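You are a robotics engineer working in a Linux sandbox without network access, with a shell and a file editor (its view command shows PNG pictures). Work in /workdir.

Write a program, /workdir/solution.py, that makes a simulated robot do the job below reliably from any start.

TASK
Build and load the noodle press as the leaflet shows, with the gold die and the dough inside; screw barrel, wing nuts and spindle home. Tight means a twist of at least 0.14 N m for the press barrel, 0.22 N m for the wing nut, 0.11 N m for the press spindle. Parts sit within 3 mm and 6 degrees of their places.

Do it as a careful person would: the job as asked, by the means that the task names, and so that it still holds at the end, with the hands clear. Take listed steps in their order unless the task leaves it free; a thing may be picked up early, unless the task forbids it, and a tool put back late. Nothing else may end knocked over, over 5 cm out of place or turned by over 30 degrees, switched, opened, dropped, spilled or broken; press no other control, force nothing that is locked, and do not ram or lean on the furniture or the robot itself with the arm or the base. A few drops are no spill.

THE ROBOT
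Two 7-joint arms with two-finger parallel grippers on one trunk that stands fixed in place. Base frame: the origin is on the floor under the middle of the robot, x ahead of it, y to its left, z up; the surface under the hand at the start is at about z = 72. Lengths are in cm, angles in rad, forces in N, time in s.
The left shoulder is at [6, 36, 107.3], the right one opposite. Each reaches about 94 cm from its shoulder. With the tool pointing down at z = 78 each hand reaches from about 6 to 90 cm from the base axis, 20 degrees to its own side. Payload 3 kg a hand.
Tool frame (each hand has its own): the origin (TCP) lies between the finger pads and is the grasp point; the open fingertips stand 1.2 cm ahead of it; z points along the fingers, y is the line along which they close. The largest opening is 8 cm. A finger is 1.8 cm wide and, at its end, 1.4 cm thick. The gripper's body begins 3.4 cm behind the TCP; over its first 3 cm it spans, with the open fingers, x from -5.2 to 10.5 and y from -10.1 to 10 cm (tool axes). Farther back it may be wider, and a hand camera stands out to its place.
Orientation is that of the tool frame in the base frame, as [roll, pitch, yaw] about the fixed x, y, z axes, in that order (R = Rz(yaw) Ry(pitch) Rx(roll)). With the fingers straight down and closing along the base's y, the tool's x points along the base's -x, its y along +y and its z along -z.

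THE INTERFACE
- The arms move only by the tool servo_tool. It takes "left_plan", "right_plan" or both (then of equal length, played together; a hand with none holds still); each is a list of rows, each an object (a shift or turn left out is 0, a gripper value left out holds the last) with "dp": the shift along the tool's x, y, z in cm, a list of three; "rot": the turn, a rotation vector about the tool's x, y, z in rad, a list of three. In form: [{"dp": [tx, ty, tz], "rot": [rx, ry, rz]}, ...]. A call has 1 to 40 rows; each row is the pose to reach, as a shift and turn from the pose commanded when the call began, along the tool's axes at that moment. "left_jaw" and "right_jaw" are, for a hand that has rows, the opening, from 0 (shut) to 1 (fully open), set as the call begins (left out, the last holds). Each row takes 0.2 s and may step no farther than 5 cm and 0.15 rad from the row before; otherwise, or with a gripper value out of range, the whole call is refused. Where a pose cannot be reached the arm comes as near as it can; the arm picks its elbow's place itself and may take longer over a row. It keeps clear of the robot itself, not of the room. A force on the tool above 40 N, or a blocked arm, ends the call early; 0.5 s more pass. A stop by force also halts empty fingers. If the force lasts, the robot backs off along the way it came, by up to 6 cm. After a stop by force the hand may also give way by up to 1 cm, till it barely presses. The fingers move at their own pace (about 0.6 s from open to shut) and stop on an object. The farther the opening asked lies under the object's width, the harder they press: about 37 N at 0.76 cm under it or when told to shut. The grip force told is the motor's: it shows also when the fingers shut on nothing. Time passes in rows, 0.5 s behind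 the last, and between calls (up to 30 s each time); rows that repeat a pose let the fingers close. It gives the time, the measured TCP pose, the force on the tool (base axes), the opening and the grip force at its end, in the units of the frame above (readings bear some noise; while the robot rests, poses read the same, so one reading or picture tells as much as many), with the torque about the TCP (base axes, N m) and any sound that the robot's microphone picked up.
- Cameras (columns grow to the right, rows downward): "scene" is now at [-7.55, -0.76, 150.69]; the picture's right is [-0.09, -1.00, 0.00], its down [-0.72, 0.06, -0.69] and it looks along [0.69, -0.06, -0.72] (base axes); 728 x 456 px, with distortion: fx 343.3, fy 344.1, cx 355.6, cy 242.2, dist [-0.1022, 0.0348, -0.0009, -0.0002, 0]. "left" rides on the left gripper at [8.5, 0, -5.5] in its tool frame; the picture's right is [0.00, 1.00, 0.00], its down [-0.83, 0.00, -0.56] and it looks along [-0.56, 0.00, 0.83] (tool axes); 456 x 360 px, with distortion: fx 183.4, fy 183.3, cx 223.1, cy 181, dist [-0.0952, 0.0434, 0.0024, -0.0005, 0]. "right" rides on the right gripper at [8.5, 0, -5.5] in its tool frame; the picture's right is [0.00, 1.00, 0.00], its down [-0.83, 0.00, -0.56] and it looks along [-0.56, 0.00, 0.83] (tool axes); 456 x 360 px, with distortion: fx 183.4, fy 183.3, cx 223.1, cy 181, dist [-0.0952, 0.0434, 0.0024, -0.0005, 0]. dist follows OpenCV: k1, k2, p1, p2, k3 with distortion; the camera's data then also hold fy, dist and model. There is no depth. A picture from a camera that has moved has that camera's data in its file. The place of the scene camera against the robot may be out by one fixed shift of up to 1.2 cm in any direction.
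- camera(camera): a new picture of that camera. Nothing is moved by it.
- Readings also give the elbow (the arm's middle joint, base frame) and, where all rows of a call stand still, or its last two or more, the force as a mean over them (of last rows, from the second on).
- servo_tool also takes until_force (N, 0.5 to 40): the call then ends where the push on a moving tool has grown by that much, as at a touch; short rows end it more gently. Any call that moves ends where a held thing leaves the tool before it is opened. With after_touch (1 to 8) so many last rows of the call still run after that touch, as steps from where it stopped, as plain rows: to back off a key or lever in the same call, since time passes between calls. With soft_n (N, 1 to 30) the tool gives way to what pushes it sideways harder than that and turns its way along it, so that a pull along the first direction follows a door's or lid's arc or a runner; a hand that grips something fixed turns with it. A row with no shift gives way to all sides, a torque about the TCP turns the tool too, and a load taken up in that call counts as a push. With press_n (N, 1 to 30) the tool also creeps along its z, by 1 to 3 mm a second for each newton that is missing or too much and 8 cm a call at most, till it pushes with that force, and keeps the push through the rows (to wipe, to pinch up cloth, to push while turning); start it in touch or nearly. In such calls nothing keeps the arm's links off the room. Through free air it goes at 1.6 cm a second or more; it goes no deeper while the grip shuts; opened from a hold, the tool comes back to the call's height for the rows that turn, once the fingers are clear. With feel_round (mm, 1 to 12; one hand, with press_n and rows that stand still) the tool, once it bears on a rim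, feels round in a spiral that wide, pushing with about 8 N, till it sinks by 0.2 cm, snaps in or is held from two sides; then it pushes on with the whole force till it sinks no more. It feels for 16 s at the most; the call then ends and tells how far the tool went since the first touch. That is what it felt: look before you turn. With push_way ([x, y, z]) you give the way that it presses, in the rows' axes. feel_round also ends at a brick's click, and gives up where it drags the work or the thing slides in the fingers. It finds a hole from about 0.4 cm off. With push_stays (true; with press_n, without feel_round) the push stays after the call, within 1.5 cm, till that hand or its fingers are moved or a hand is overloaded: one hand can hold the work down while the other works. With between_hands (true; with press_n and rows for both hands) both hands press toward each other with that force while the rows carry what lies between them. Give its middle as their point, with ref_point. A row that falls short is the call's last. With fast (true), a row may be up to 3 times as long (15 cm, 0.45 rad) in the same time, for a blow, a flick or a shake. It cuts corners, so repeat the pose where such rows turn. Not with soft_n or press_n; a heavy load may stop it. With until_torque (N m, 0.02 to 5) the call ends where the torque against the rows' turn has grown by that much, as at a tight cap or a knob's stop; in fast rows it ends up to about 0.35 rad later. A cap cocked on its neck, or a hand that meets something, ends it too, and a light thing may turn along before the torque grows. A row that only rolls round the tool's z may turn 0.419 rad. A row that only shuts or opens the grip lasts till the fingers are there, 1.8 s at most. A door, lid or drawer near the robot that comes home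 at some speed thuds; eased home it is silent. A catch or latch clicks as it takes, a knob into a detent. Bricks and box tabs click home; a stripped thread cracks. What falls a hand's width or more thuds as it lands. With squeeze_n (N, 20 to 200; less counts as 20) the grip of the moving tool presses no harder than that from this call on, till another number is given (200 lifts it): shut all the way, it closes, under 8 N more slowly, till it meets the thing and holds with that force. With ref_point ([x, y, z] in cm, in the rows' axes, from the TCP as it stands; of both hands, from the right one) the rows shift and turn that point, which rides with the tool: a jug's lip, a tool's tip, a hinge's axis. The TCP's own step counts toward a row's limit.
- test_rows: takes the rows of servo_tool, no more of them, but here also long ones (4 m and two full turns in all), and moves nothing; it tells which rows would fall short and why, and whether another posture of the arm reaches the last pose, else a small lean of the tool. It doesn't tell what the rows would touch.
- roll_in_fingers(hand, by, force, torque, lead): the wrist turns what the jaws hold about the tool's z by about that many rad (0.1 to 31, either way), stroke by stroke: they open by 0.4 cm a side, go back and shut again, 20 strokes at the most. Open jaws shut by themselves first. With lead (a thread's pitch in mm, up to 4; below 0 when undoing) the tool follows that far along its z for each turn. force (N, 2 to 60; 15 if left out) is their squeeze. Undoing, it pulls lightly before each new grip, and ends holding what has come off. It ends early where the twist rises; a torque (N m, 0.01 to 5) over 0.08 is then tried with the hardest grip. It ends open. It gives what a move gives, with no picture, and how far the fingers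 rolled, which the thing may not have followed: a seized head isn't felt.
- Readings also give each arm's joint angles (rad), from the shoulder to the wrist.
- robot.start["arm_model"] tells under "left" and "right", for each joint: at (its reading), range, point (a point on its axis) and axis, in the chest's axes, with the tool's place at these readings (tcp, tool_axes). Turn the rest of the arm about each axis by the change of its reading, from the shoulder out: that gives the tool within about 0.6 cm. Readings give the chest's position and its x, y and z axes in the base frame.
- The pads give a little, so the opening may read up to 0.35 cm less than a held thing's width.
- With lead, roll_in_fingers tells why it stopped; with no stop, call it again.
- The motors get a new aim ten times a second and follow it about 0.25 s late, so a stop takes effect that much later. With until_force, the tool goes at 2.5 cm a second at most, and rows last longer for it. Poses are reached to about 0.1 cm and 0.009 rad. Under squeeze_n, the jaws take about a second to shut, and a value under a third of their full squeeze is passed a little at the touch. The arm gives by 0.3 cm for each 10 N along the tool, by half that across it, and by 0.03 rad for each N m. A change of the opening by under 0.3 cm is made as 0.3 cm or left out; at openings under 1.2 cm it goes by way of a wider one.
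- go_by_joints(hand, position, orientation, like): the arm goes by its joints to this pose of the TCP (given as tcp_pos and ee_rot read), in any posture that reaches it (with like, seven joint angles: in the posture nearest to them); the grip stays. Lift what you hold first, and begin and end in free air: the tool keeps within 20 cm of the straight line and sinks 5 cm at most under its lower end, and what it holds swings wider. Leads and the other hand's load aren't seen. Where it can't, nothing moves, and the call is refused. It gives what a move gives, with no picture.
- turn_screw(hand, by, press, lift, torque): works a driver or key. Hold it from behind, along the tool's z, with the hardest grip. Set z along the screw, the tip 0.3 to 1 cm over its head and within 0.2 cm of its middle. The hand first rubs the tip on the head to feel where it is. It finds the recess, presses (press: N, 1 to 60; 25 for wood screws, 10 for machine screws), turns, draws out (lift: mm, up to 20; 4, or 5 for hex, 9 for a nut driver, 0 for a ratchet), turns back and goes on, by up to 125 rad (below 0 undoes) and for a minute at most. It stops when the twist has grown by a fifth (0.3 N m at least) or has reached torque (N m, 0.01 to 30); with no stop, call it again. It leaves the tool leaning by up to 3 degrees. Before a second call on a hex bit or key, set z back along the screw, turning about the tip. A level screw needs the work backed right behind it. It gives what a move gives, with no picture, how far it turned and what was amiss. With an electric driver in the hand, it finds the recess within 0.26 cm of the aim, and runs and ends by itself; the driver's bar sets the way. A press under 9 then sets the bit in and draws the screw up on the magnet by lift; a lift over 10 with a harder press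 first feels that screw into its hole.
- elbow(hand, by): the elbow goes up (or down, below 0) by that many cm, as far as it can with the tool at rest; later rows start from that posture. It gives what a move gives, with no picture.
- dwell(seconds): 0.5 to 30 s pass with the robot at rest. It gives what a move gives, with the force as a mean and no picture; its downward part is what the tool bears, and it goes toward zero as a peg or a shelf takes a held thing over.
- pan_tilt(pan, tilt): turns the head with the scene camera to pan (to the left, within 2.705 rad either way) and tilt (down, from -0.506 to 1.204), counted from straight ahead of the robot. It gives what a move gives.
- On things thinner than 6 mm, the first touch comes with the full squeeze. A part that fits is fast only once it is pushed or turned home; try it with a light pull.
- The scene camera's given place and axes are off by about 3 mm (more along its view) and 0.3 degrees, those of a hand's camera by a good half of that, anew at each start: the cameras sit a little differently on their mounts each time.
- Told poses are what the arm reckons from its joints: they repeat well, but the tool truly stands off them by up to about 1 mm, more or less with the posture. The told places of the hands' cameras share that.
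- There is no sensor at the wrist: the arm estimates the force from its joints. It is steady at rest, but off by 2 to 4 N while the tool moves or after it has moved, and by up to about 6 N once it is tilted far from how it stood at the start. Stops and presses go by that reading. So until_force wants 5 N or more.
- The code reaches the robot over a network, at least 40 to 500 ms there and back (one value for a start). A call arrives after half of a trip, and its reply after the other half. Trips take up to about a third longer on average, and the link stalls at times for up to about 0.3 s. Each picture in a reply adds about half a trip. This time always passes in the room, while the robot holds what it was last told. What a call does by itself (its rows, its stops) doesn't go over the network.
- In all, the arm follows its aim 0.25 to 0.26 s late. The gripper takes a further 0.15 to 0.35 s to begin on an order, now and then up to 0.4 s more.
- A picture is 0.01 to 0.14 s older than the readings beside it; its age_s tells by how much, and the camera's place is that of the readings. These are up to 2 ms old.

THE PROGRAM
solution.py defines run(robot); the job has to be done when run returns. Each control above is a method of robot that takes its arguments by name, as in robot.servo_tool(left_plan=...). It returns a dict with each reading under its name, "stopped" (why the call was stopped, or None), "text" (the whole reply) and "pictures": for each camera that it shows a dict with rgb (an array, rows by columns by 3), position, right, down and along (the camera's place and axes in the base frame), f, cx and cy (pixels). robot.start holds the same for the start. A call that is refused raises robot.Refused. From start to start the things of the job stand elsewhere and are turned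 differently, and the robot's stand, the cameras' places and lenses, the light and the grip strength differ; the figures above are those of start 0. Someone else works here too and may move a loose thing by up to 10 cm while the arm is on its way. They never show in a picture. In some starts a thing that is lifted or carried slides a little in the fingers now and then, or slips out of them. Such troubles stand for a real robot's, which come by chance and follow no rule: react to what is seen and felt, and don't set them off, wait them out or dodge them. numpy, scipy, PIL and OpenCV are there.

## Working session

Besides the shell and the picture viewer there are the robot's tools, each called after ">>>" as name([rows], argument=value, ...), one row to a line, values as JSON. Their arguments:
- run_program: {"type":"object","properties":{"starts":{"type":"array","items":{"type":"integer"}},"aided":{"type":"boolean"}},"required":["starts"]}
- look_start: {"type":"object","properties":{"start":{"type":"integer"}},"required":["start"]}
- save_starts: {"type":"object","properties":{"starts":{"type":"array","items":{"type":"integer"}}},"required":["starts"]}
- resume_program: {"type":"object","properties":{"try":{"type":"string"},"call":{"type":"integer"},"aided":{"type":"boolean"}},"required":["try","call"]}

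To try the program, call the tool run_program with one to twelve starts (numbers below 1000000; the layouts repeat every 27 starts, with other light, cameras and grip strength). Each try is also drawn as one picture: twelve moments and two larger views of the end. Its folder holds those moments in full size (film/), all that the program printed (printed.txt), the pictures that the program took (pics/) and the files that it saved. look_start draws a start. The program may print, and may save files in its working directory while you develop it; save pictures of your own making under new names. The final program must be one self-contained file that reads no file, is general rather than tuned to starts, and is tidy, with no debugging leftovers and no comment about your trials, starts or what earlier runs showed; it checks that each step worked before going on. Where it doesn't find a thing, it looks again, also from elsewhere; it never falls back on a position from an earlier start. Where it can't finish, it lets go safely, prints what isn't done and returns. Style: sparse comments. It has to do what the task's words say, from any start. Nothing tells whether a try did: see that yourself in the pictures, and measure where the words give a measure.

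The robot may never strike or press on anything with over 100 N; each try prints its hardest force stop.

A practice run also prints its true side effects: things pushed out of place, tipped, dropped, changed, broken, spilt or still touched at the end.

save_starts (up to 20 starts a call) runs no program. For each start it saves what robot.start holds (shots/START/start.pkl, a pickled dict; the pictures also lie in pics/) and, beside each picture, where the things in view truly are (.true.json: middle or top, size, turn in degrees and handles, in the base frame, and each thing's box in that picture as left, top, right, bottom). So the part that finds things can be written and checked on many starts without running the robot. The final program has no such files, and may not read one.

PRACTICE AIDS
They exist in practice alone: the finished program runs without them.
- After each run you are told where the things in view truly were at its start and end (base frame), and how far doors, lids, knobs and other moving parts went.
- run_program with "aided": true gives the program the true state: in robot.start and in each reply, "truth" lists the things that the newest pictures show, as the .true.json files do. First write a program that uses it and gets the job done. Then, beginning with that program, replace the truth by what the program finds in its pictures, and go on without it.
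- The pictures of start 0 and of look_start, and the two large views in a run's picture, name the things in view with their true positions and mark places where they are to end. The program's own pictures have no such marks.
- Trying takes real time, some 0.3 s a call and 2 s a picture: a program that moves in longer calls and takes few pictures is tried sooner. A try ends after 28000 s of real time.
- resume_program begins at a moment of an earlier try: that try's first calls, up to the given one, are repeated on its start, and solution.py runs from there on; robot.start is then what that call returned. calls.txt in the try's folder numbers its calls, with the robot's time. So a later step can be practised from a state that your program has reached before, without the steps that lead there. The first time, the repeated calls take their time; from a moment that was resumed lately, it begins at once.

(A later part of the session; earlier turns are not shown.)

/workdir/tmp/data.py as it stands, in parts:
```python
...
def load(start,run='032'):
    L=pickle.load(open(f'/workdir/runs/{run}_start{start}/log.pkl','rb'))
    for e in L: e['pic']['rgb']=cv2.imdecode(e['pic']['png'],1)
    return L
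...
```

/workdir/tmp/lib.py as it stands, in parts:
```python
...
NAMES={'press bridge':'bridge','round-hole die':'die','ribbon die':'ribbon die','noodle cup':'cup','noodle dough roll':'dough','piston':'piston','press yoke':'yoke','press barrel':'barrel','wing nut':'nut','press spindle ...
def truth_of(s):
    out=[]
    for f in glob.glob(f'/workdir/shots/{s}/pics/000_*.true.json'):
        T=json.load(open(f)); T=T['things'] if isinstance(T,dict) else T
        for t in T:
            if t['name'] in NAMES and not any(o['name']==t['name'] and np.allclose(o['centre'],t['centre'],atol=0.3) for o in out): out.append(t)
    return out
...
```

```bash
cd /workdir && for r in 027 028; do d=$(ls -d runs/${r}_*); echo "=== $d"; sed -n '/^def run/,$p' $d/solution.py | cut -c1-220; done; cut -c1-260 runs/025_start43/printed.txt | head -50; cut -c1-200 runs/028_start43/printed.txt | tail -40; sed -n '/^def run/,$p' runs/026_start0/solution.py; cat runs/026_start0/printed.txt | cut -c1-220 | head -30
```

```text
=== runs/027_start43
def run(robot):
    b=Rb(robot); h='right'; S=np.array([77.6,-15,92])
    b.go(h,[77.55,-14.89,93.2],quiet=True)
    rel(b,h,[0,0,-1.2],step=0.15,until_force=6)
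    turn(b,h,4.6,step=0.4,dz=0.1,press_n=4)
    c=[77.6,-15.0]
    jaw(b,h,5.0,n=2); b.go(h,[77.6,-15,91.65],down(3.3-4.6),quiet=True)
    spin(b,h,c,-(np.pi+1.57),0,None,0)
    for k in range(14):
        spin(b,h,c,np.pi+(0.55 if k==0 else 0),0.06,1.9,3,until_torque=0.35); show(b,h,'fwd %d %.2f'%(k,yawof(b,h)))
        if b.last['stopped']: break
        spin(b,h,c,-np.pi,0,4.7,3)
    one(b,h,'a0','wing',S)
    jaw(b,h,0)
    for j in range(12):
        turn(b,h,0.04)
        if j%3==2: one(b,h,'a1','wing',S)
    jaw(b,h,5); up(b,h,102)
    # spindle
    ez=np.array([0,0,1.]); c=np.array([88.8,-43.4,73.9]); y=np.radians(33); u=np.array([np.sin(y),-np.cos(y),0])
    b.go(h,[75,-40,100],down(0),jaw=6.5,quiet=True)
    g=c+2.3*u; R=tilt(-0.1,0.4,y+np.pi/2)
    b.go(h,g+[-3,0,10],R); truth(b,h,'s0',['spindle']); J(b,h)
=== runs/028_start43
def run(robot):
    b=Rb(robot); h='right'; S=np.array([77.6,-15,92])
    b.go(h,[77.55,-14.89,93.2],quiet=True)
    rel(b,h,[0,0,-1.2],step=0.15,until_force=6)
    turn(b,h,4.6,step=0.4,dz=0.1,press_n=4)
    c=[77.6,-15.0]
    jaw(b,h,5.0,n=2,squeeze_n=20); b.go(h,[77.6,-15,91.65],down(3.3-4.6),quiet=True)
    spin(b,h,c,-(np.pi+1.57),0,None,0)
    for k in range(14):
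        spin(b,h,c,np.pi+(0.55 if k==0 else 0),0.06,1.9,3,until_torque=0.8); show(b,h,'fwd %d %.2f'%(k,yawof(b,h)-np.pi))
        if b.last['stopped'] or b.last[h+'_opening']>2.2: break
        spin(b,h,c,-np.pi,0,4.7,3)
    one(b,h,'a0','wing',S)
    jaw(b,h,0)
    for j in range(8):
        turn(b,h,0.05)
        if j%4==3: one(b,h,'a1','wing',S)
    jaw(b,h,5); up(b,h,102)
    ez=np.array([0,0,1.]); c=np.array([88.8,-43.4,73.95]); y=np.radians(33); u=np.array([np.sin(y),-np.cos(y),0]); w=np.array([np.cos(y),np.sin(y),0])
    b.go(h,[75,-40,100],down(0),jaw=6.5,quiet=True)
    g=c+2.35*u+[0,0,0.3]; R=rv(-w*0.5)@down(y-np.pi/2)
    b.go(h,g+[-1,0,6],R); truth(b,h,'s0',['spindle']); J(b,h)
    b.go(h,g,step=0.5,until_force=7); jaw(b,h,0); one(b,h,'s1','spindle',c)
    b.go(h,g+[-3,0,8]); 
    D=rv(ez*(0-y)); b.go(h,[64,-36,82],D@R); b.go(h,[64,-36,76],quiet=True); rel(b,h,[0,0,-1.6],step=0.2,until_force=6); jaw(b,h,6.5); up(b,h,84)
    t=one(b,h,'s2','spindle',c); c=np.array(t['centre']); y=np.radians(t['yaw']); u=np.array([np.sin(y),-np.cos(y),0]); w=np.array([np.cos(y),np.sin(y),0])
    R=rv(w*np.radians(47))@down(y-np.pi/2); g=c+2.4*u+[0,0,0.2]
    b.go(h,g+[0,0,6],R); b.go(h,g,step=0.5,until_force=7); jaw(b,h,0); one(b,h,'s3','spindle',c); up(b,h,88); t=one(b,h,'s4','spindle',c)
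    Q=rv(-w*np.pi/2); R2=Q@R; 
    b.go(h,[70,-36,90],R2); R3=rv(ez*np.pi/2)@R2
    b.go(h,[78,-34,88],R3); J(b,h); t=one(b,h,'s5','spindle',c)
wall 17:56:53
r fine 3 e=[ 0.04 -0.01  0.  ] [77.59, -14.9, 93.2] F [-0.2, -1.1, -1.4] T [0.15, 0.11, -0.25] o 3.74 25.0 t 591.5
r go e=[0.04 0.03 0.1 ] [-0.002 -0.     0.   ] [77.57, -14.86, 92.08] F [0.8, -0.9, 0.4] T [0.18, -0.16, -0.06] o 3.74 25.8 t 594.2
   > stopped in row 9 (right hand): the force on the tool changed by as much as was asked; the commanded pose now lies on the row's line, as far along as the tool got
r feel [77.57, -14.86, 92.06] F [0.2, -1.6, -1.0] T [0.02, -0.25, -0.26] o 3.76 25.0 t 600.0
   > the right tool went since the first touch: [-0.01, 0.0, -0.01]
   > stopped in row 3 (right hand): it sank and bears again, or is held from two sides; the commanded pose is now the measured one
wall 22.729830741882324
r roll [77.44, -14.87, 92.04] F [-0.9, 0.1, -1.2] T [-0.22, 0.04, -0.09] o 5.76 0.1 t 608.2
   > fingers rolled: 3.142
   > strokes: 2
[-3.138, 0.009, -2.988]
    q [0.316, 0.771, -0.038, 1.309, 0.026, 1.052, 0.122] [32.7, -27.61, 124.21]
wall 40.36898851394653
  truth a0 wing [77.6, -15.0, 91.2] -81.0 0 [90.1, 92.2]
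wall 41.509790658950806
r roll [77.45, -14.92, 91.84] F [-1.4, -1.1, -1.5] T [0.12, -0.12, -0.07] o 5.76 0.1 t 638.9
   > fingers rolled: 6.283
   > strokes: 4
[-3.135, 0.009, -2.99]
    q [0.284, 0.777, 0.005, 1.304, -0.014, 1.054, 0.143] [32.91, -28.1, 124.0]
wall 99.9479296207428
  truth a1 wing [77.6, -15.0, 91.0] -81.0 0 [90.0, 92.1]
wall 101.92368221282959
r roll [77.53, -14.81, 91.41] F [0.5, -1.2, -0.4] T [0.01, 0.05, -0.3] o 5.76 0.0 t 706.6
   > fingers rolled: 17.453
   > strokes: 7
[3.131, 0.003, 1.525]
    q [0.468, 0.801, -0.255, 1.3, 0.201, 1.056, 1.806] [32.19, -25.1, 123.49]
wall 222.57013964653015
  truth a2 wing [77.6, -15.0, 90.7] -2.0 0 [89.6, 91.7]
wall 224.99072885513306
r roll [77.54, -14.9, 90.8] F [-0.2, -1.2, 0.1] T [0.05, 0.04, 0.04] o 1.56 25.2 t 780.2
   > fingers rolled: 12.636
   > strokes: 6
   > stopped: the grip shut on nothing
[-3.131, -0.005, -2.006]
    q [0.134, 0.808, 0.218, 1.299, -0.194, 1.052, -0.754] [33.92, -30.4, 123.31]
wall 366.0667290687561
  truth a3 wing [77.6, -15.0, 90.4] 34.0 0 [89.4, 91.5]
wall 369.167001247406
wall 18:03:02
r fwd 9 -0.28 [77.64, -15.12, 90.79] F [-1.2, 1.4, -0.3] T [-0.12, 0.11, -0.06] o 1.94 0.5 t 670.9
r fwd 10 -0.28 [77.62, -14.93, 90.72] F [-2.2, 0.5, -1.6] T [0.21, -0.02, 0.16] o 1.68 11.7 t 677.9
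   > stopped in row 11 (right hand): the held thing left the tool; the commanded pose is now the measured one
  truth a0 wing [77.7, -15.0, 90.4] 19.0 0 [89.4, 91.5]
r jaw [77.61, -14.94, 90.72] F [-1.3, -1.1, -1.3] T [0.21, -0.02, 0.17] o 1.64 22.3 t 679.5
r turn yaw -0.318 [77.61, -14.94, 90.72] F [0.0, -0.5, -1.9] T [-0.08, 0.01, 0.13] o 1.64 21.4 t 680.3
r turn yaw -0.365 [77.61, -14.94, 90.72] F [0.3, -2.4, -0.3] T [0.07, 0.03, 0.42] o 1.62 22.1 t 681.1
r turn yaw -0.416 [77.61, -14.94, 90.72] F [-0.1, -1.0, -0.9] T [0.15, 0.03, 0.37] o 1.62 21.9 t 681.9
r turn yaw -0.463 [77.6, -14.94, 90.72] F [-2.3, -1.1, -0.9] T [0.14, -0.3, 0.31] o 1.64 21.3 t 682.7
  truth a1 wing [77.7, -15.0, 90.4] 8.0 0 [89.4, 91.5]
r turn yaw -0.510 [77.6, -14.94, 90.72] F [-1.9, -1.8, -1.5] T [0.11, -0.26, 0.39] o 1.64 21.5 t 683.7
r turn yaw -0.561 [77.6, -14.94, 90.72] F [-1.1, -1.2, -2.2] T [0.07, -0.04, 0.6] o 1.64 21.9 t 684.5
r turn yaw -0.611 [77.59, -14.94, 90.72] F [-0.1, -2.0, -2.4] T [0.1, -0.08, 0.6] o 1.64 21.6 t 685.3
r turn yaw -0.655 [77.59, -14.94, 90.72] F [-1.2, -1.2, -1.3] T [0.15, -0.15, 0.53] o 1.64 22.6 t 686.1
  truth a1 wing [77.6, -15.0, 90.4] -2.0 0 [89.4, 91.5]
r jaw [77.59, -14.94, 90.71] F [-0.9, 0.1, -0.8] T [0.1, -0.12, -0.16] o 5.04 0.0 t 688.3
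r go e=[-0.72 -0.28 -0.13] [ 0.003  0.    -0.027] [88.36, -45.65, 80.12] F [0.3, -2.0, -1.7] T [0.19, -0.11, 0.01] o 6.54 0.1 t 694.0
  truth s0 press spindle [88.8, -43.4, 73.9] 33.0 90
    q [0.227, 1.255, -0.517, 0.984, 0.065, 0.716, 1.087] [38.4, -32.71, 110.3]
r go e=[-1.   -0.23  1.3 ] [ 0.005 -0.001 -0.025] [89.08, -45.6, 75.55] F [0.1, -1.0, -1.3] T [-0.01, -0.17, 0.06] o 6.54 0.0 t 697.0
   > stopped in row 12 (right hand): the force on the tool changed by as much as was asked; the commanded pose now lies on the row's line, as far along as the tool got
r jaw [89.22, -45.59, 76.08] F [-0.8, -1.1, 5.3] T [-0.21, -0.13, -0.22] o 3.54 16.9 t 699.3
  truth s1 spindle [88.1, -43.7, 73.9] 33.0 90 [72.0, 75.9]
r go e=[ 0.18  0.   -0.28] [0.001 0.003 0.003] [87.26, -45.37, 81.97] F [0.9, -1.2, -1.3] T [0.06, 0.14, -0.03] o 0.58 0.1 t 700.8
   > stopped in row 2 (right hand): the held thing left the tool; the commanded pose is now the measured one
r go e=[-0.02 -0.11  0.04] [-0.003 -0.005 -0.002] [63.98, -36.11, 82.04] F [0.9, -2.0, -2.3] T [0.02, 0.01, -0.09] o 0.0 6.0 t 702.8
r go e=[-0.03 -0.04  0.02] [-0.003 -0.001 -0.003] [63.97, -36.04, 74.42] F [0.9, -1.7, -2.1] T [0.13, 0.17, -0.2] o 0.0 6.3 t 706.0
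r jaw [63.96, -36.05, 74.42] F [0.9, -1.7, -2.1] T [0.14, 0.17, -0.17] o 6.48 0.0 t 708.0
  truth s2 spindle [87.7, -43.9, 73.9] 32.0 90 [72.0, 75.9]
r go e=[-8.43  3.33  1.3 ] [-0.434 -0.126 -0.16 ] [80.54, -42.61, 81.4] F [-0.5, -1.1, 0.1] T [0.14, -0.19, -0.15] o 6.48 0.0 t 712.0
   > right hand out of reach, approached as far as the arm can: row 8 (row 8: the arm is stretched; short by 1.7 cm and 0.087 rad)
r go e=[-8.17  3.17  7.03] [ 0.002  0.001 -0.003] [80.8, -42.77, 81.13] F [-2.3, -1.3, 0.9] T [0.18, -0.25, -0.27] o 6.48 0.1 t 713.0
   > right hand out of reach, approached as far as the arm can: row 2 (row 2: the arm is stretched; short by 0.6 cm and 0.0 rad)
r jaw [80.81, -42.75, 81.13] F [-2.2, -1.4, 1.0] T [0.18, -0.29, -0.27] o 0.0 20.0 t 716.2
  truth s3 spindle [87.7, -43.9, 73.9] 32.0 90 [72.0, 75.9]
  truth s4 spindle [87.7, -43.9, 73.9] 32.0 90 [72.0, 75.9]
r go e=[-0.06 -0.04  0.01] [0.005 0.003 0.002] [69.94, -36.04, 90.01] F [1.2, -1.7, -0.9] T [-0.18, -0.04, -0.15] o 0.0 19.8 t 720.3
r go e=[-0.07 -0.07  0.01] [0.    0.004 0.005] [77.93, -34.07, 88.01] F [-0.8, -1.9, 0.9] T [-0.04, 0.03, -0.21] o 0.0 19.0 t 723.8
    q [-0.932, 1.073, 0.944, 1.817, -1.136, 0.159, 0.012] [29.29, -56.18, 118.1]
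  truth s5 spindle [87.7, -43.9, 73.9] 32.0 90 [72.0, 75.9]
def run(robot):
    t0=time.time(); print('wall',time.strftime('%X'))
    robot.dwell(seconds=10); print('dwell',time.time()-t0); t0=time.time()
    for k in range(3):
        r=robot.servo_tool(left_plan=[{'dp':[0,0,-0.2*i]} for i in list(range(1,9))+list(range(7,-1,-1))])
    print('move',time.time()-t0,r['time']); t0=time.time()
    for c in ('left','right','scene'): robot.camera(camera=c); print(c,time.time()-t0); t0=time.time()
    robot.test_rows(left_plan=[{'dp':[0,0,-3]}]); print('test',time.time()-t0)
    print('wall',time.strftime('%X'))
wall 18:05:55
dwell 7.132173538208008
move 12.196271657943726 22.0
left 0.974092960357666
right 0.806464672088623
scene 1.4148552417755127
test 0.263592004776001
wall 18:06:18
```

```bash
cd /workdir && ls runs/028_start43/film; cat runs/028_start43/calls.txt | tail -5; cat runs/028_start43/calls.txt | wc -l; cat runs/027_start43/calls.txt | wc -l; python3 - <<'P'
import pickle
s=pickle.load(open('shots/0/start.pkl','rb'))
print(s.keys()); print(s['text'][:1500])
import json
T=json.load(open('shots/0/pics/000_scene.true.json'))
T=T['things'] if isinstance(T,dict) else T
for t in T: print({k:v for k,v in t.items() if k!='box'})
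P
```

```text
00_588s.png
01_588s.png
02_620s.png
03_620s.png
04_620s.png
05_655s.png
06_655s.png
07_692s.png
08_692s.png
09_692s.png
10_724s.png
11_724s.png
428 717.4 s servo_tool
429 717.5 s camera
430 720.3 s servo_tool
431 723.8 s servo_tool
432 723.9 s camera
432
407
dict_keys(['stopped', 'text', 'time', 'left_tcp_pos', 'left_ee_rot', 'left_contact_force', 'left_ft_torque', 'left_opening', 'left_grasp_force', 'left_joint angles', 'left_elbow', 'right_tcp_pos', 'right_ee_rot', 'right_contact_force', 'right_ft_torque', 'right_opening', 'right_grasp_force', 'right_joint angles', 'right_elbow', 'chest position', 'chest axes', 'head pan, tilt', 'pictures', 'arm_model'])
time: 0.0
left_tcp_pos: [57.51, 18.64, 104.2]
left_ee_rot: [3.141, 0.002, -3.141]
left_contact_force: [0.0, 0.0, 0.0]
left_ft_torque: [0.0, 0.0, 0.0]
left_opening: 7.99
left_grasp_force: 0.0
left_joint angles: [0.241, 0.017, 0.086, 2.128, -0.002, 0.997, 0.326]
left_elbow: [14.29, 33.2, 138.79]
right_tcp_pos: [54.93, -26.15, 104.35]
right_ee_rot: [-3.14, 0.004, 3.138]
right_contact_force: [0.0, 0.0, 0.0]
right_ft_torque: [0.0, 0.0, 0.0]
right_opening: 7.99
right_grasp_force: 0.2
right_joint angles: [0.098, -0.115, 0.099, 2.278, 0.012, 0.974, 0.192]
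right_elbow: [10.39, -34.71, 139.6]
chest position: [-0.0, -0.0, 107.3]
chest axes: [[1.0, 0.0, 0.0], [0.0, 1.0, 0.0], [0.0, 0.0, 1.0]]
head pan, tilt: [-0.086, 0.803]
{'name': 'press bridge', 'centre': [82.0, 23.5, 74.6], 'size': [17.6, 5.8, 1.6], 'yaw': -90.0, 'tilt': 0, 'foot_top_z': [73.8, 75.4]}
{'name': 'round-hole die', 'centre': [87.2, 12.5, 73.1], 'size': [3.6, 3.6, 1.0], 'yaw': -177.0, 'tilt': 0, 'foot_top_z': [72.6, 73.6]}
{'name': 'noodle cup', 'centre': [61.1, 2.1, 74.4], 'size': [5.8, 5.5, 3.6], 'yaw': -32.0, 'tilt': 0, 'foot_top_z': [72.6, 76.2]}
{'name': 'noodle dough roll', 'centre': [86.0, -14.4, 74.2], 'size': [3.0, 2.9, 3.2], 'yaw': -19.0, 'tilt': 0, 'foot_top_z': [72.6, 75.8]}
{'name': 'piston', 'centre': [75.1, -12.4, 74.1], 'size': [3.2, 3.2, 3.0], 'yaw': 2.0, 'tilt': 0, 'foot_top_z': [72.6, 75.6]}
{'name': 'press yoke', 'centre': [73.0, 23.5, 74.4], 'size': [17.6, 3.0, 1.2], 'yaw': -90.0, 'tilt': 0, 'foot_top_z': [73.8, 75.0]}
{'name': 'press barrel', 'centre': [66.0, -30.7, 75.4], 'size': [5.3, 5.3, 5.8], 'yaw': 126.0, 'tilt': 13, 'foot_top_z': [71.8, 79.0]}
{'name': 'wing nut', 'centre': [64.9, 14.4, 73.4], 'size': [3.8, 1.7, 2.1], 'yaw': -23.0, 'tilt': 90, 'foot_top_z': [72.6, 74.3]}
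{'name': 'wing nut', 'centre': [56.5, 16.1, 72.8], 'size': [3.8, 1.7, 2.1], 'yaw': 147.0, 'tilt': 90, 'foot_top_z': [72.0, 73.7]}
{'name': 'press spindle', 'centre': [88.5, -29.5, 73.9], 'size': [4.5, 3.9, 6.3], 'yaw': 52.0, 'tilt': 90, 'foot_top_z': [72.0, 75.9]}
{'name': 'ribbon die', 'centre': [64.0, 27.0, 73.1], 'size': [3.6, 3.6, 1.0], 'yaw': -90.0, 'tilt': 0, 'foot_top_z': [72.6, 73.6]}
{'name': 'press stand', 'centre': [77.5, 2.0, 81.7], 'size': [20.0, 11.0, 18.3], 'yaw': -90.0, 'tilt': 0, 'foot_top_z': [72.6, 90.9]}
{'name': 'noodle press kit board', 'centre': [73.0, 2.0, 73.7], 'size': [64.0, 30.0, 3.4], 'yaw': -90.0, 'tilt': 0, 'foot_top_z': [72.0, 75.4]}
```

```bash
cd /workdir && for r in 004 005 006 007 008 009 010 011 012; do d=$(ls -d runs/${r}_*); if grep -q "87.8" $d/solution.py; then echo "=== $d"; sed -n '/^def run/,$p' $d/solution.py | cut -c1-220; cut -c1-200 $d/printed.txt | head -40; fi; done
```

```text
=== runs/006_start16
def run(robot):
    b=Rb(robot); h='right'
    b.go('left',[50,30,106],down())
    b.go(h,[70,-15,100],down())
    b.go(h,[77.5,-15,95],down(),jaw=0.4)
    for d in (0.1,-0.05,0.05,0.02,0.02,0.02,0.02,-0.1):
        b.last=robot.servo_tool(right_plan=[{'dp':[d,d,0]}]); show(b,h,'small %g'%d)
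    b.go(h,[77.5,-15,87.8],down(),step=2)
    b.last=robot.dwell(seconds=1); show(b,h)
    jaw(b,h,0)
    rel(b,h,[0,0,3],step=0.5)
    b.last=robot.dwell(seconds=1); show(b,h)
    truth(b,'scene','lifted',['stand'])
    rel(b,h,[7,0,0],step=1)
    truth(b,'scene','lifted2',['stand'])
    rel(b,h,[0,0,-3.5],step=0.5,until_force=15)
    jaw(b,h,3)
    rel(b,h,[-2,0,8])
    truth(b,'scene','end',['stand'])
left go [ 50  30 106] err [-0.04  0.02 -0.09] [-0.004 -0.004  0.   ] F [-0.4, -1.5, -0.6] open 8.02 None [] t 2.1
right go [ 70 -15 100] err [ 0.    0.03 -0.02] [ 0.001  0.002 -0.002] F [0.6, -0.6, -1.0] open 8.02 None [] t 4.5
right go [ 77.5 -15.   95. ] err [-0.05 -0.03  0.  ] [-0.001 -0.006 -0.002] F [0.1, -1.4, -1.6] open 3.23 None [] t 6.3
small 0.1 right [77.36, -14.91, 95.01] [3.14, 0.007, 3.14] F [0.1, -1.2, -0.5] T [0.08, -0.23, 0.01] open 3.23 0.0 None t 7.3
small -0.05 right [77.45, -14.94, 94.97] [3.14, 0.005, 3.14] F [-1.0, -0.4, -0.3] T [-0.01, -0.33, 0.08] open 3.23 0.0 None t 8.3
small 0.05 right [77.37, -14.94, 95.05] [3.14, 0.007, 3.14] F [-0.5, -0.4, 0.0] T [0.02, -0.27, 0.13] open 3.23 0.1 None t 9.2
small 0.02 right [77.37, -14.94, 95.05] [3.14, 0.005, 3.14] F [-0.5, -0.5, 0.1] T [0.03, -0.25, 0.11] open 3.23 0.0 None t 10.2
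small 0.02 right [77.37, -14.94, 95.05] [3.14, 0.005, 3.14] F [-0.5, -0.4, 0.1] T [0.02, -0.26, 0.09] open 3.23 0.2 None t 11.2
small 0.02 right [77.37, -14.94, 95.05] [3.14, 0.005, 3.14] F [-0.4, -0.5, 0.2] T [0.03, -0.25, 0.11] open 3.23 0.1 None t 12.2
small 0.02 right [77.27, -14.81, 95.04] [3.14, 0.005, 3.14] F [-0.6, -0.6, -0.4] T [0.04, -0.25, 0.05] open 3.23 0.1 None t 13.2
small -0.1 right [77.4, -14.96, 95.03] [3.14, 0.005, 3.14] F [-0.5, 0.9, -0.2] T [-0.11, -0.12, 0.08] open 3.23 0.0 None t 14.2
right go [ 77.5 -15.   87.8] err [-0.04 -0.04  0.05] [ 0.002  0.003 -0.002] F [-0.7, 0.5, 0.1] open 3.23 None [] t 15.8
 right [77.46, -15.04, 87.85] [3.14, -0.003, 3.14] F [-0.7, 0.4, -0.4] T [-0.08, -0.12, -0.03] open 3.23 0.1 None t 17.6
jaw right [77.47, -14.93, 87.81] [3.138, -0.003, -3.133] F [0.6, 0.7, -0.6] T [0.5, -0.06, 0.21] open 1.29 37.2 None t 19.6
right go [ 77.47 -14.93  90.81] err [ 0.04 -0.09 -0.09] [-0.017 -0.001 -0.003] F [1.0, 0.7, -20.1] open 1.52 None [] t 21.5
 right [77.53, -15.0, 90.76] [-3.138, -0.007, -3.136] F [-0.6, -0.2, -17.5] T [-0.84, -0.15, -0.01] open 1.52 37.3 None t 23.3
  truth lifted press stand [77.6, -9.2, 83.4] -90.0 11
right go [ 84.53 -15.    90.76] err [-0.76 -0.05 -0.01] [ 0.005 -0.007  0.003] F [-3.1, 0.1, -14.1] open 1.48 None [] t 26.1
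  truth lifted2 press stand [82.4, -9.2, 83.5] -80.0 10
right go [ 83.77 -15.05  87.25] err [ 0.2  -0.51  3.  ] [ 0.004 -0.011 -0.002] F [-0.3, 0.1, -17.0] open 1.44 stopped in row 5 (right hand): the force on the tool changed by as much as was asked; the 
jaw right [84.19, -15.82, 90.61] [3.138, 0.015, 3.141] F [0.4, -6.9, -6.7] T [0.05, 0.05, -0.19] open 3.12 2.9 None t 30.4
right go [ 82.19 -15.82  98.61] err [-0.14  0.28 -0.35] [-0.     0.004  0.004] F [0.6, -2.0, -1.0] open 3.04 None [] t 31.7
  truth end press stand [83.2, -10.9, 81.7] -79.0 0
```

```bash
cd /workdir && python3 - <<'P'
exec(open('tmp/lib.py').read())
for s in range(27):
    T=truth_of(s)
    y0=[t for t in T if 'board' in t['name']][0]['centre'][1]
    print(s,'y0=%d'%y0,' '.join('%s(%.0f,%.0f%s)'%(NAMES[t['name']][:4],t['centre'][0],t['centre'][1],',t%d'%t['tilt'] if t['tilt'] not in (0,) and not (t['tilt']==90 and NAMES[t['name']] in('nut','spindle')) else ',up' if NAMES[t['name']] in('nut','spindle') and t['tilt']==0 else '') for t in sorted(T,key=lambda t:NAMES[t['name']]) if NAMES[t['name']] not in('board','stand')))
P
sed -n 1,60p runs/032_start27/printed.txt; ls runs/032_start27
```

```text
0 y0=2 barr(66,-31,t13) brid(82,24) cup(61,2) die(87,12) doug(86,-14) nut(65,14) nut(56,16) pist(75,-12) ribb(64,27) spin(88,-30) yoke(73,24)
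1 y0=-3 barr(87,-36,t9) brid(82,18) cup(59,-30) die(67,6) doug(56,-14) nut(89,6) nut(68,-8) pist(59,-8) ribb(63,23) spin(72,-33) yoke(64,18,t6)
2 y0=-3 barr(74,-32) brid(64,15) cup(85,-35) die(64,14) doug(57,-30,t16) nut(63,-1) nut(87,-9) pist(57,-16,t18) ribb(64,22) spin(91,-16,t73) yoke(80,18)
calls.txt
film
film.png
log.pkl
pics
printed.txt
solution.pyTraceback (most recent call last):
  File "<stdin>", line 4, in <module>
IndexError: list index out of range
```

```bash
cd /workdir && python3 - <<'P'
exec(open('tmp/lib.py').read())
for s in range(3,27):
    T=truth_of(s)
    y0=[t['centre'][1] for t in T if 'board' in t['name'] or 'stand' in t['name']][:1]
    print(s,'y0',y0,' '.join('%s(%.0f,%.0f%s)'%(NAMES[t['name']][:4],t['centre'][0],t['centre'][1],',t%d'%t['tilt'] if t['tilt'] not in (0,) and not (t['tilt']==90 and NAMES[t['name']] in('nut','spindle')) else ',up' if NAMES[t['name']] in('nut','spindle') and t['tilt']==0 else '') for t in sorted(T,key=lambda t:NAMES[t['name']]) if NAMES[t['name']] not in('board','stand')))
P
```

```text
3 y0 [] barr(56,-27,t9) brid(82,18) cup(68,-26) die(65,16) doug(85,-39) nut(62,-4) nut(68,-11) pist(61,-36,t19) ribb(64,22) spin(61,-12) yoke(67,14,t21)
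4 y0 [-8.0] barr(89,-12,t12) brid(82,14) cup(71,-41,t10) die(62,0) doug(73,-32) nut(87,-4) nut(60,-16) pist(57,-26,t16) ribb(64,17) spin(62,-9) yoke(66,5)
5 y0 [-8.0] barr(60,-1) brid(82,14) cup(89,-13,t12) die(87,14) doug(61,-11) nut(67,-0) nut(76,15) pist(69,-24) ribb(64,17) spin(85,-45) yoke(63,10,t6)
6 y0 [-3.0] barr(76,-18) brid(82,18) cup(67,-18) die(69,12) doug(65,-39) nut(64,6) nut(59,-36) pist(75,-30) ribb(64,22) spin(86,-24) yoke(64,16,t6)
7 y0 [-8.0] barr(85,-24) brid(82,14) cup(64,-41,t12) die(63,-4) doug(58,-31) nut(90,-9) nut(56,8) pist(57,-20,t14) ribb(64,17) spin(76,-37) yoke(65,4)
8 y0 [2.0] barr(61,-25) brid(82,24) cup(70,-26) die(73,22) doug(85,-36) nut(70,1) nut(75,-16) pist(62,-12) ribb(64,27) spin(85,-15) yoke(90,14,t8)
9 y0 [-3.0] barr(89,-34,t8) brid(83,17) cup(60,-10) die(69,12) doug(58,-31) nut(71,18) nut(72,-31) pist(68,-14) ribb(64,22) spin(80,-38) yoke(65,16,t4)
10 y0 [-3.0] barr(90,-33,t8) brid(82,18) cup(61,-29) die(68,-0) doug(61,-10) nut(64,6) nut(59,-36,t123) pist(69,-34) ribb(64,22) spin(76,-30) yoke(69,17,t1)
11 y0 [-3.0] barr(89,-15,t11) brid(82,18) cup(71,-30) die(87,4) doug(58,-23) nut(69,11) nut(82,-20) pist(76,-21) ribb(64,22) spin(69,-23) yoke(73,18)
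12 y0 [-13.0] barr(75,-53) brid(82,8) cup(57,-14,t10) die(63,-1) doug(60,-28) nut(68,-15) nut(59,-6) pist(79,-29) ribb(64,12) spin(85,-50) yoke(69,8)
13 y0 [-3.0] barr(63,-40) brid(80,17,t14) cup(73,-34) die(89,15,t12) doug(81,-34) nut(64,-5) nut(76,-24) pist(66,-15) ribb(64,22) spin(62,-27) yoke(66,18,t6)
14 y0 [-3.0] barr(71,-25) brid(82,18) cup(58,-36,t11) die(63,7) doug(74,-32) nut(67,-0) nut(56,-11) pist(63,-21) ribb(64,22) spin(91,-36) yoke(73,18)
15 y0 [-3.0] barr(84,-22) brid(82,18) cup(69,-37,t8) die(64,14) doug(72,-20) nut(65,6) nut(78,-32) pist(84,-42) ribb(64,22) spin(88,-9) yoke(66,12,t18)
16 y0 [-8.0] barr(80,-39) brid(82,14) cup(65,-38) die(64,9) doug(68,-16) nut(69,7) nut(69,-23) pist(75,-33) ribb(64,17) spin(89,-43) yoke(73,14)
17 y0 [-8.0] barr(69,-40) brid(82,14) cup(64,-31) die(66,3) doug(61,-16) nut(68,-9) nut(77,-32) pist(76,-27) ribb(64,17) spin(86,-29) yoke(64,11)
18 y0 [-3.0] barr(86,-21) brid(82,18) cup(68,-30) die(64,1) doug(66,-23) nut(68,9) nut(56,-22,t123) pist(87,-36,t17) ribb(64,22) spin(76,-34) yoke(73,18)
19 y0 [-3.0] barr(80,-39) brid(82,18) cup(82,-24) die(67,-1) doug(70,-43) nut(90,12) nut(87,-12) pist(65,-8) ribb(64,22) spin(63,-17) yoke(73,18)
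20 y0 [-3.0] barr(56,-6,t9) brid(82,18) cup(82,-37,t8) die(64,14) doug(64,-10) nut(76,12) nut(70,-22) pist(89,-23,t19) ribb(64,22) spin(62,-32) yoke(63,14)
21 y0 [-3.0] barr(66,-7) brid(82,18) cup(79,-18) die(66,13) doug(67,-14) nut(64,8) nut(63,-15) pist(89,-33,t14) ribb(64,22) spin(87,-7) yoke(73,18)
22 y0 [2.0] barr(70,-18) brid(82,24) cup(79,-32,t9) die(63,16) doug(59,-12) nut(69,8) nut(66,-8) pist(61,-28) ribb(64,27) spin(88,-26) yoke(64,23)
23 y0 [-3.0] barr(78,-37,t9) brid(80,17) cup(67,-17) doug(68,-8) nut(69,1) nut(59,-20) pist(75,-27) ribb(64,22) spin(58,-13) yoke(63,14)
24 y0 [-8.0] barr(73,-26) brid(82,14) cup(65,-39) die(70,11) doug(61,-8) nut(86,-8) nut(62,-16) pist(71,-40) ribb(64,17) spin(82,-43,t72) yoke(63,11)
25 y0 [-3.0] barr(72,-28) brid(82,18) cup(62,-28) die(65,16) doug(72,-39,t90) nut(64,6) nut(73,-16) pist(88,-36,t16) ribb(64,22) spin(82,-16) yoke(63,19,t22)
26 y0 [-8.0] barr(87,-39,t12) brid(82,14) cup(58,-40) die(66,8) doug(88,-11) nut(68,0) nut(59,4) pist(57,-2,t21) ribb(64,17) spin(76,-48) yoke(73,14)
```

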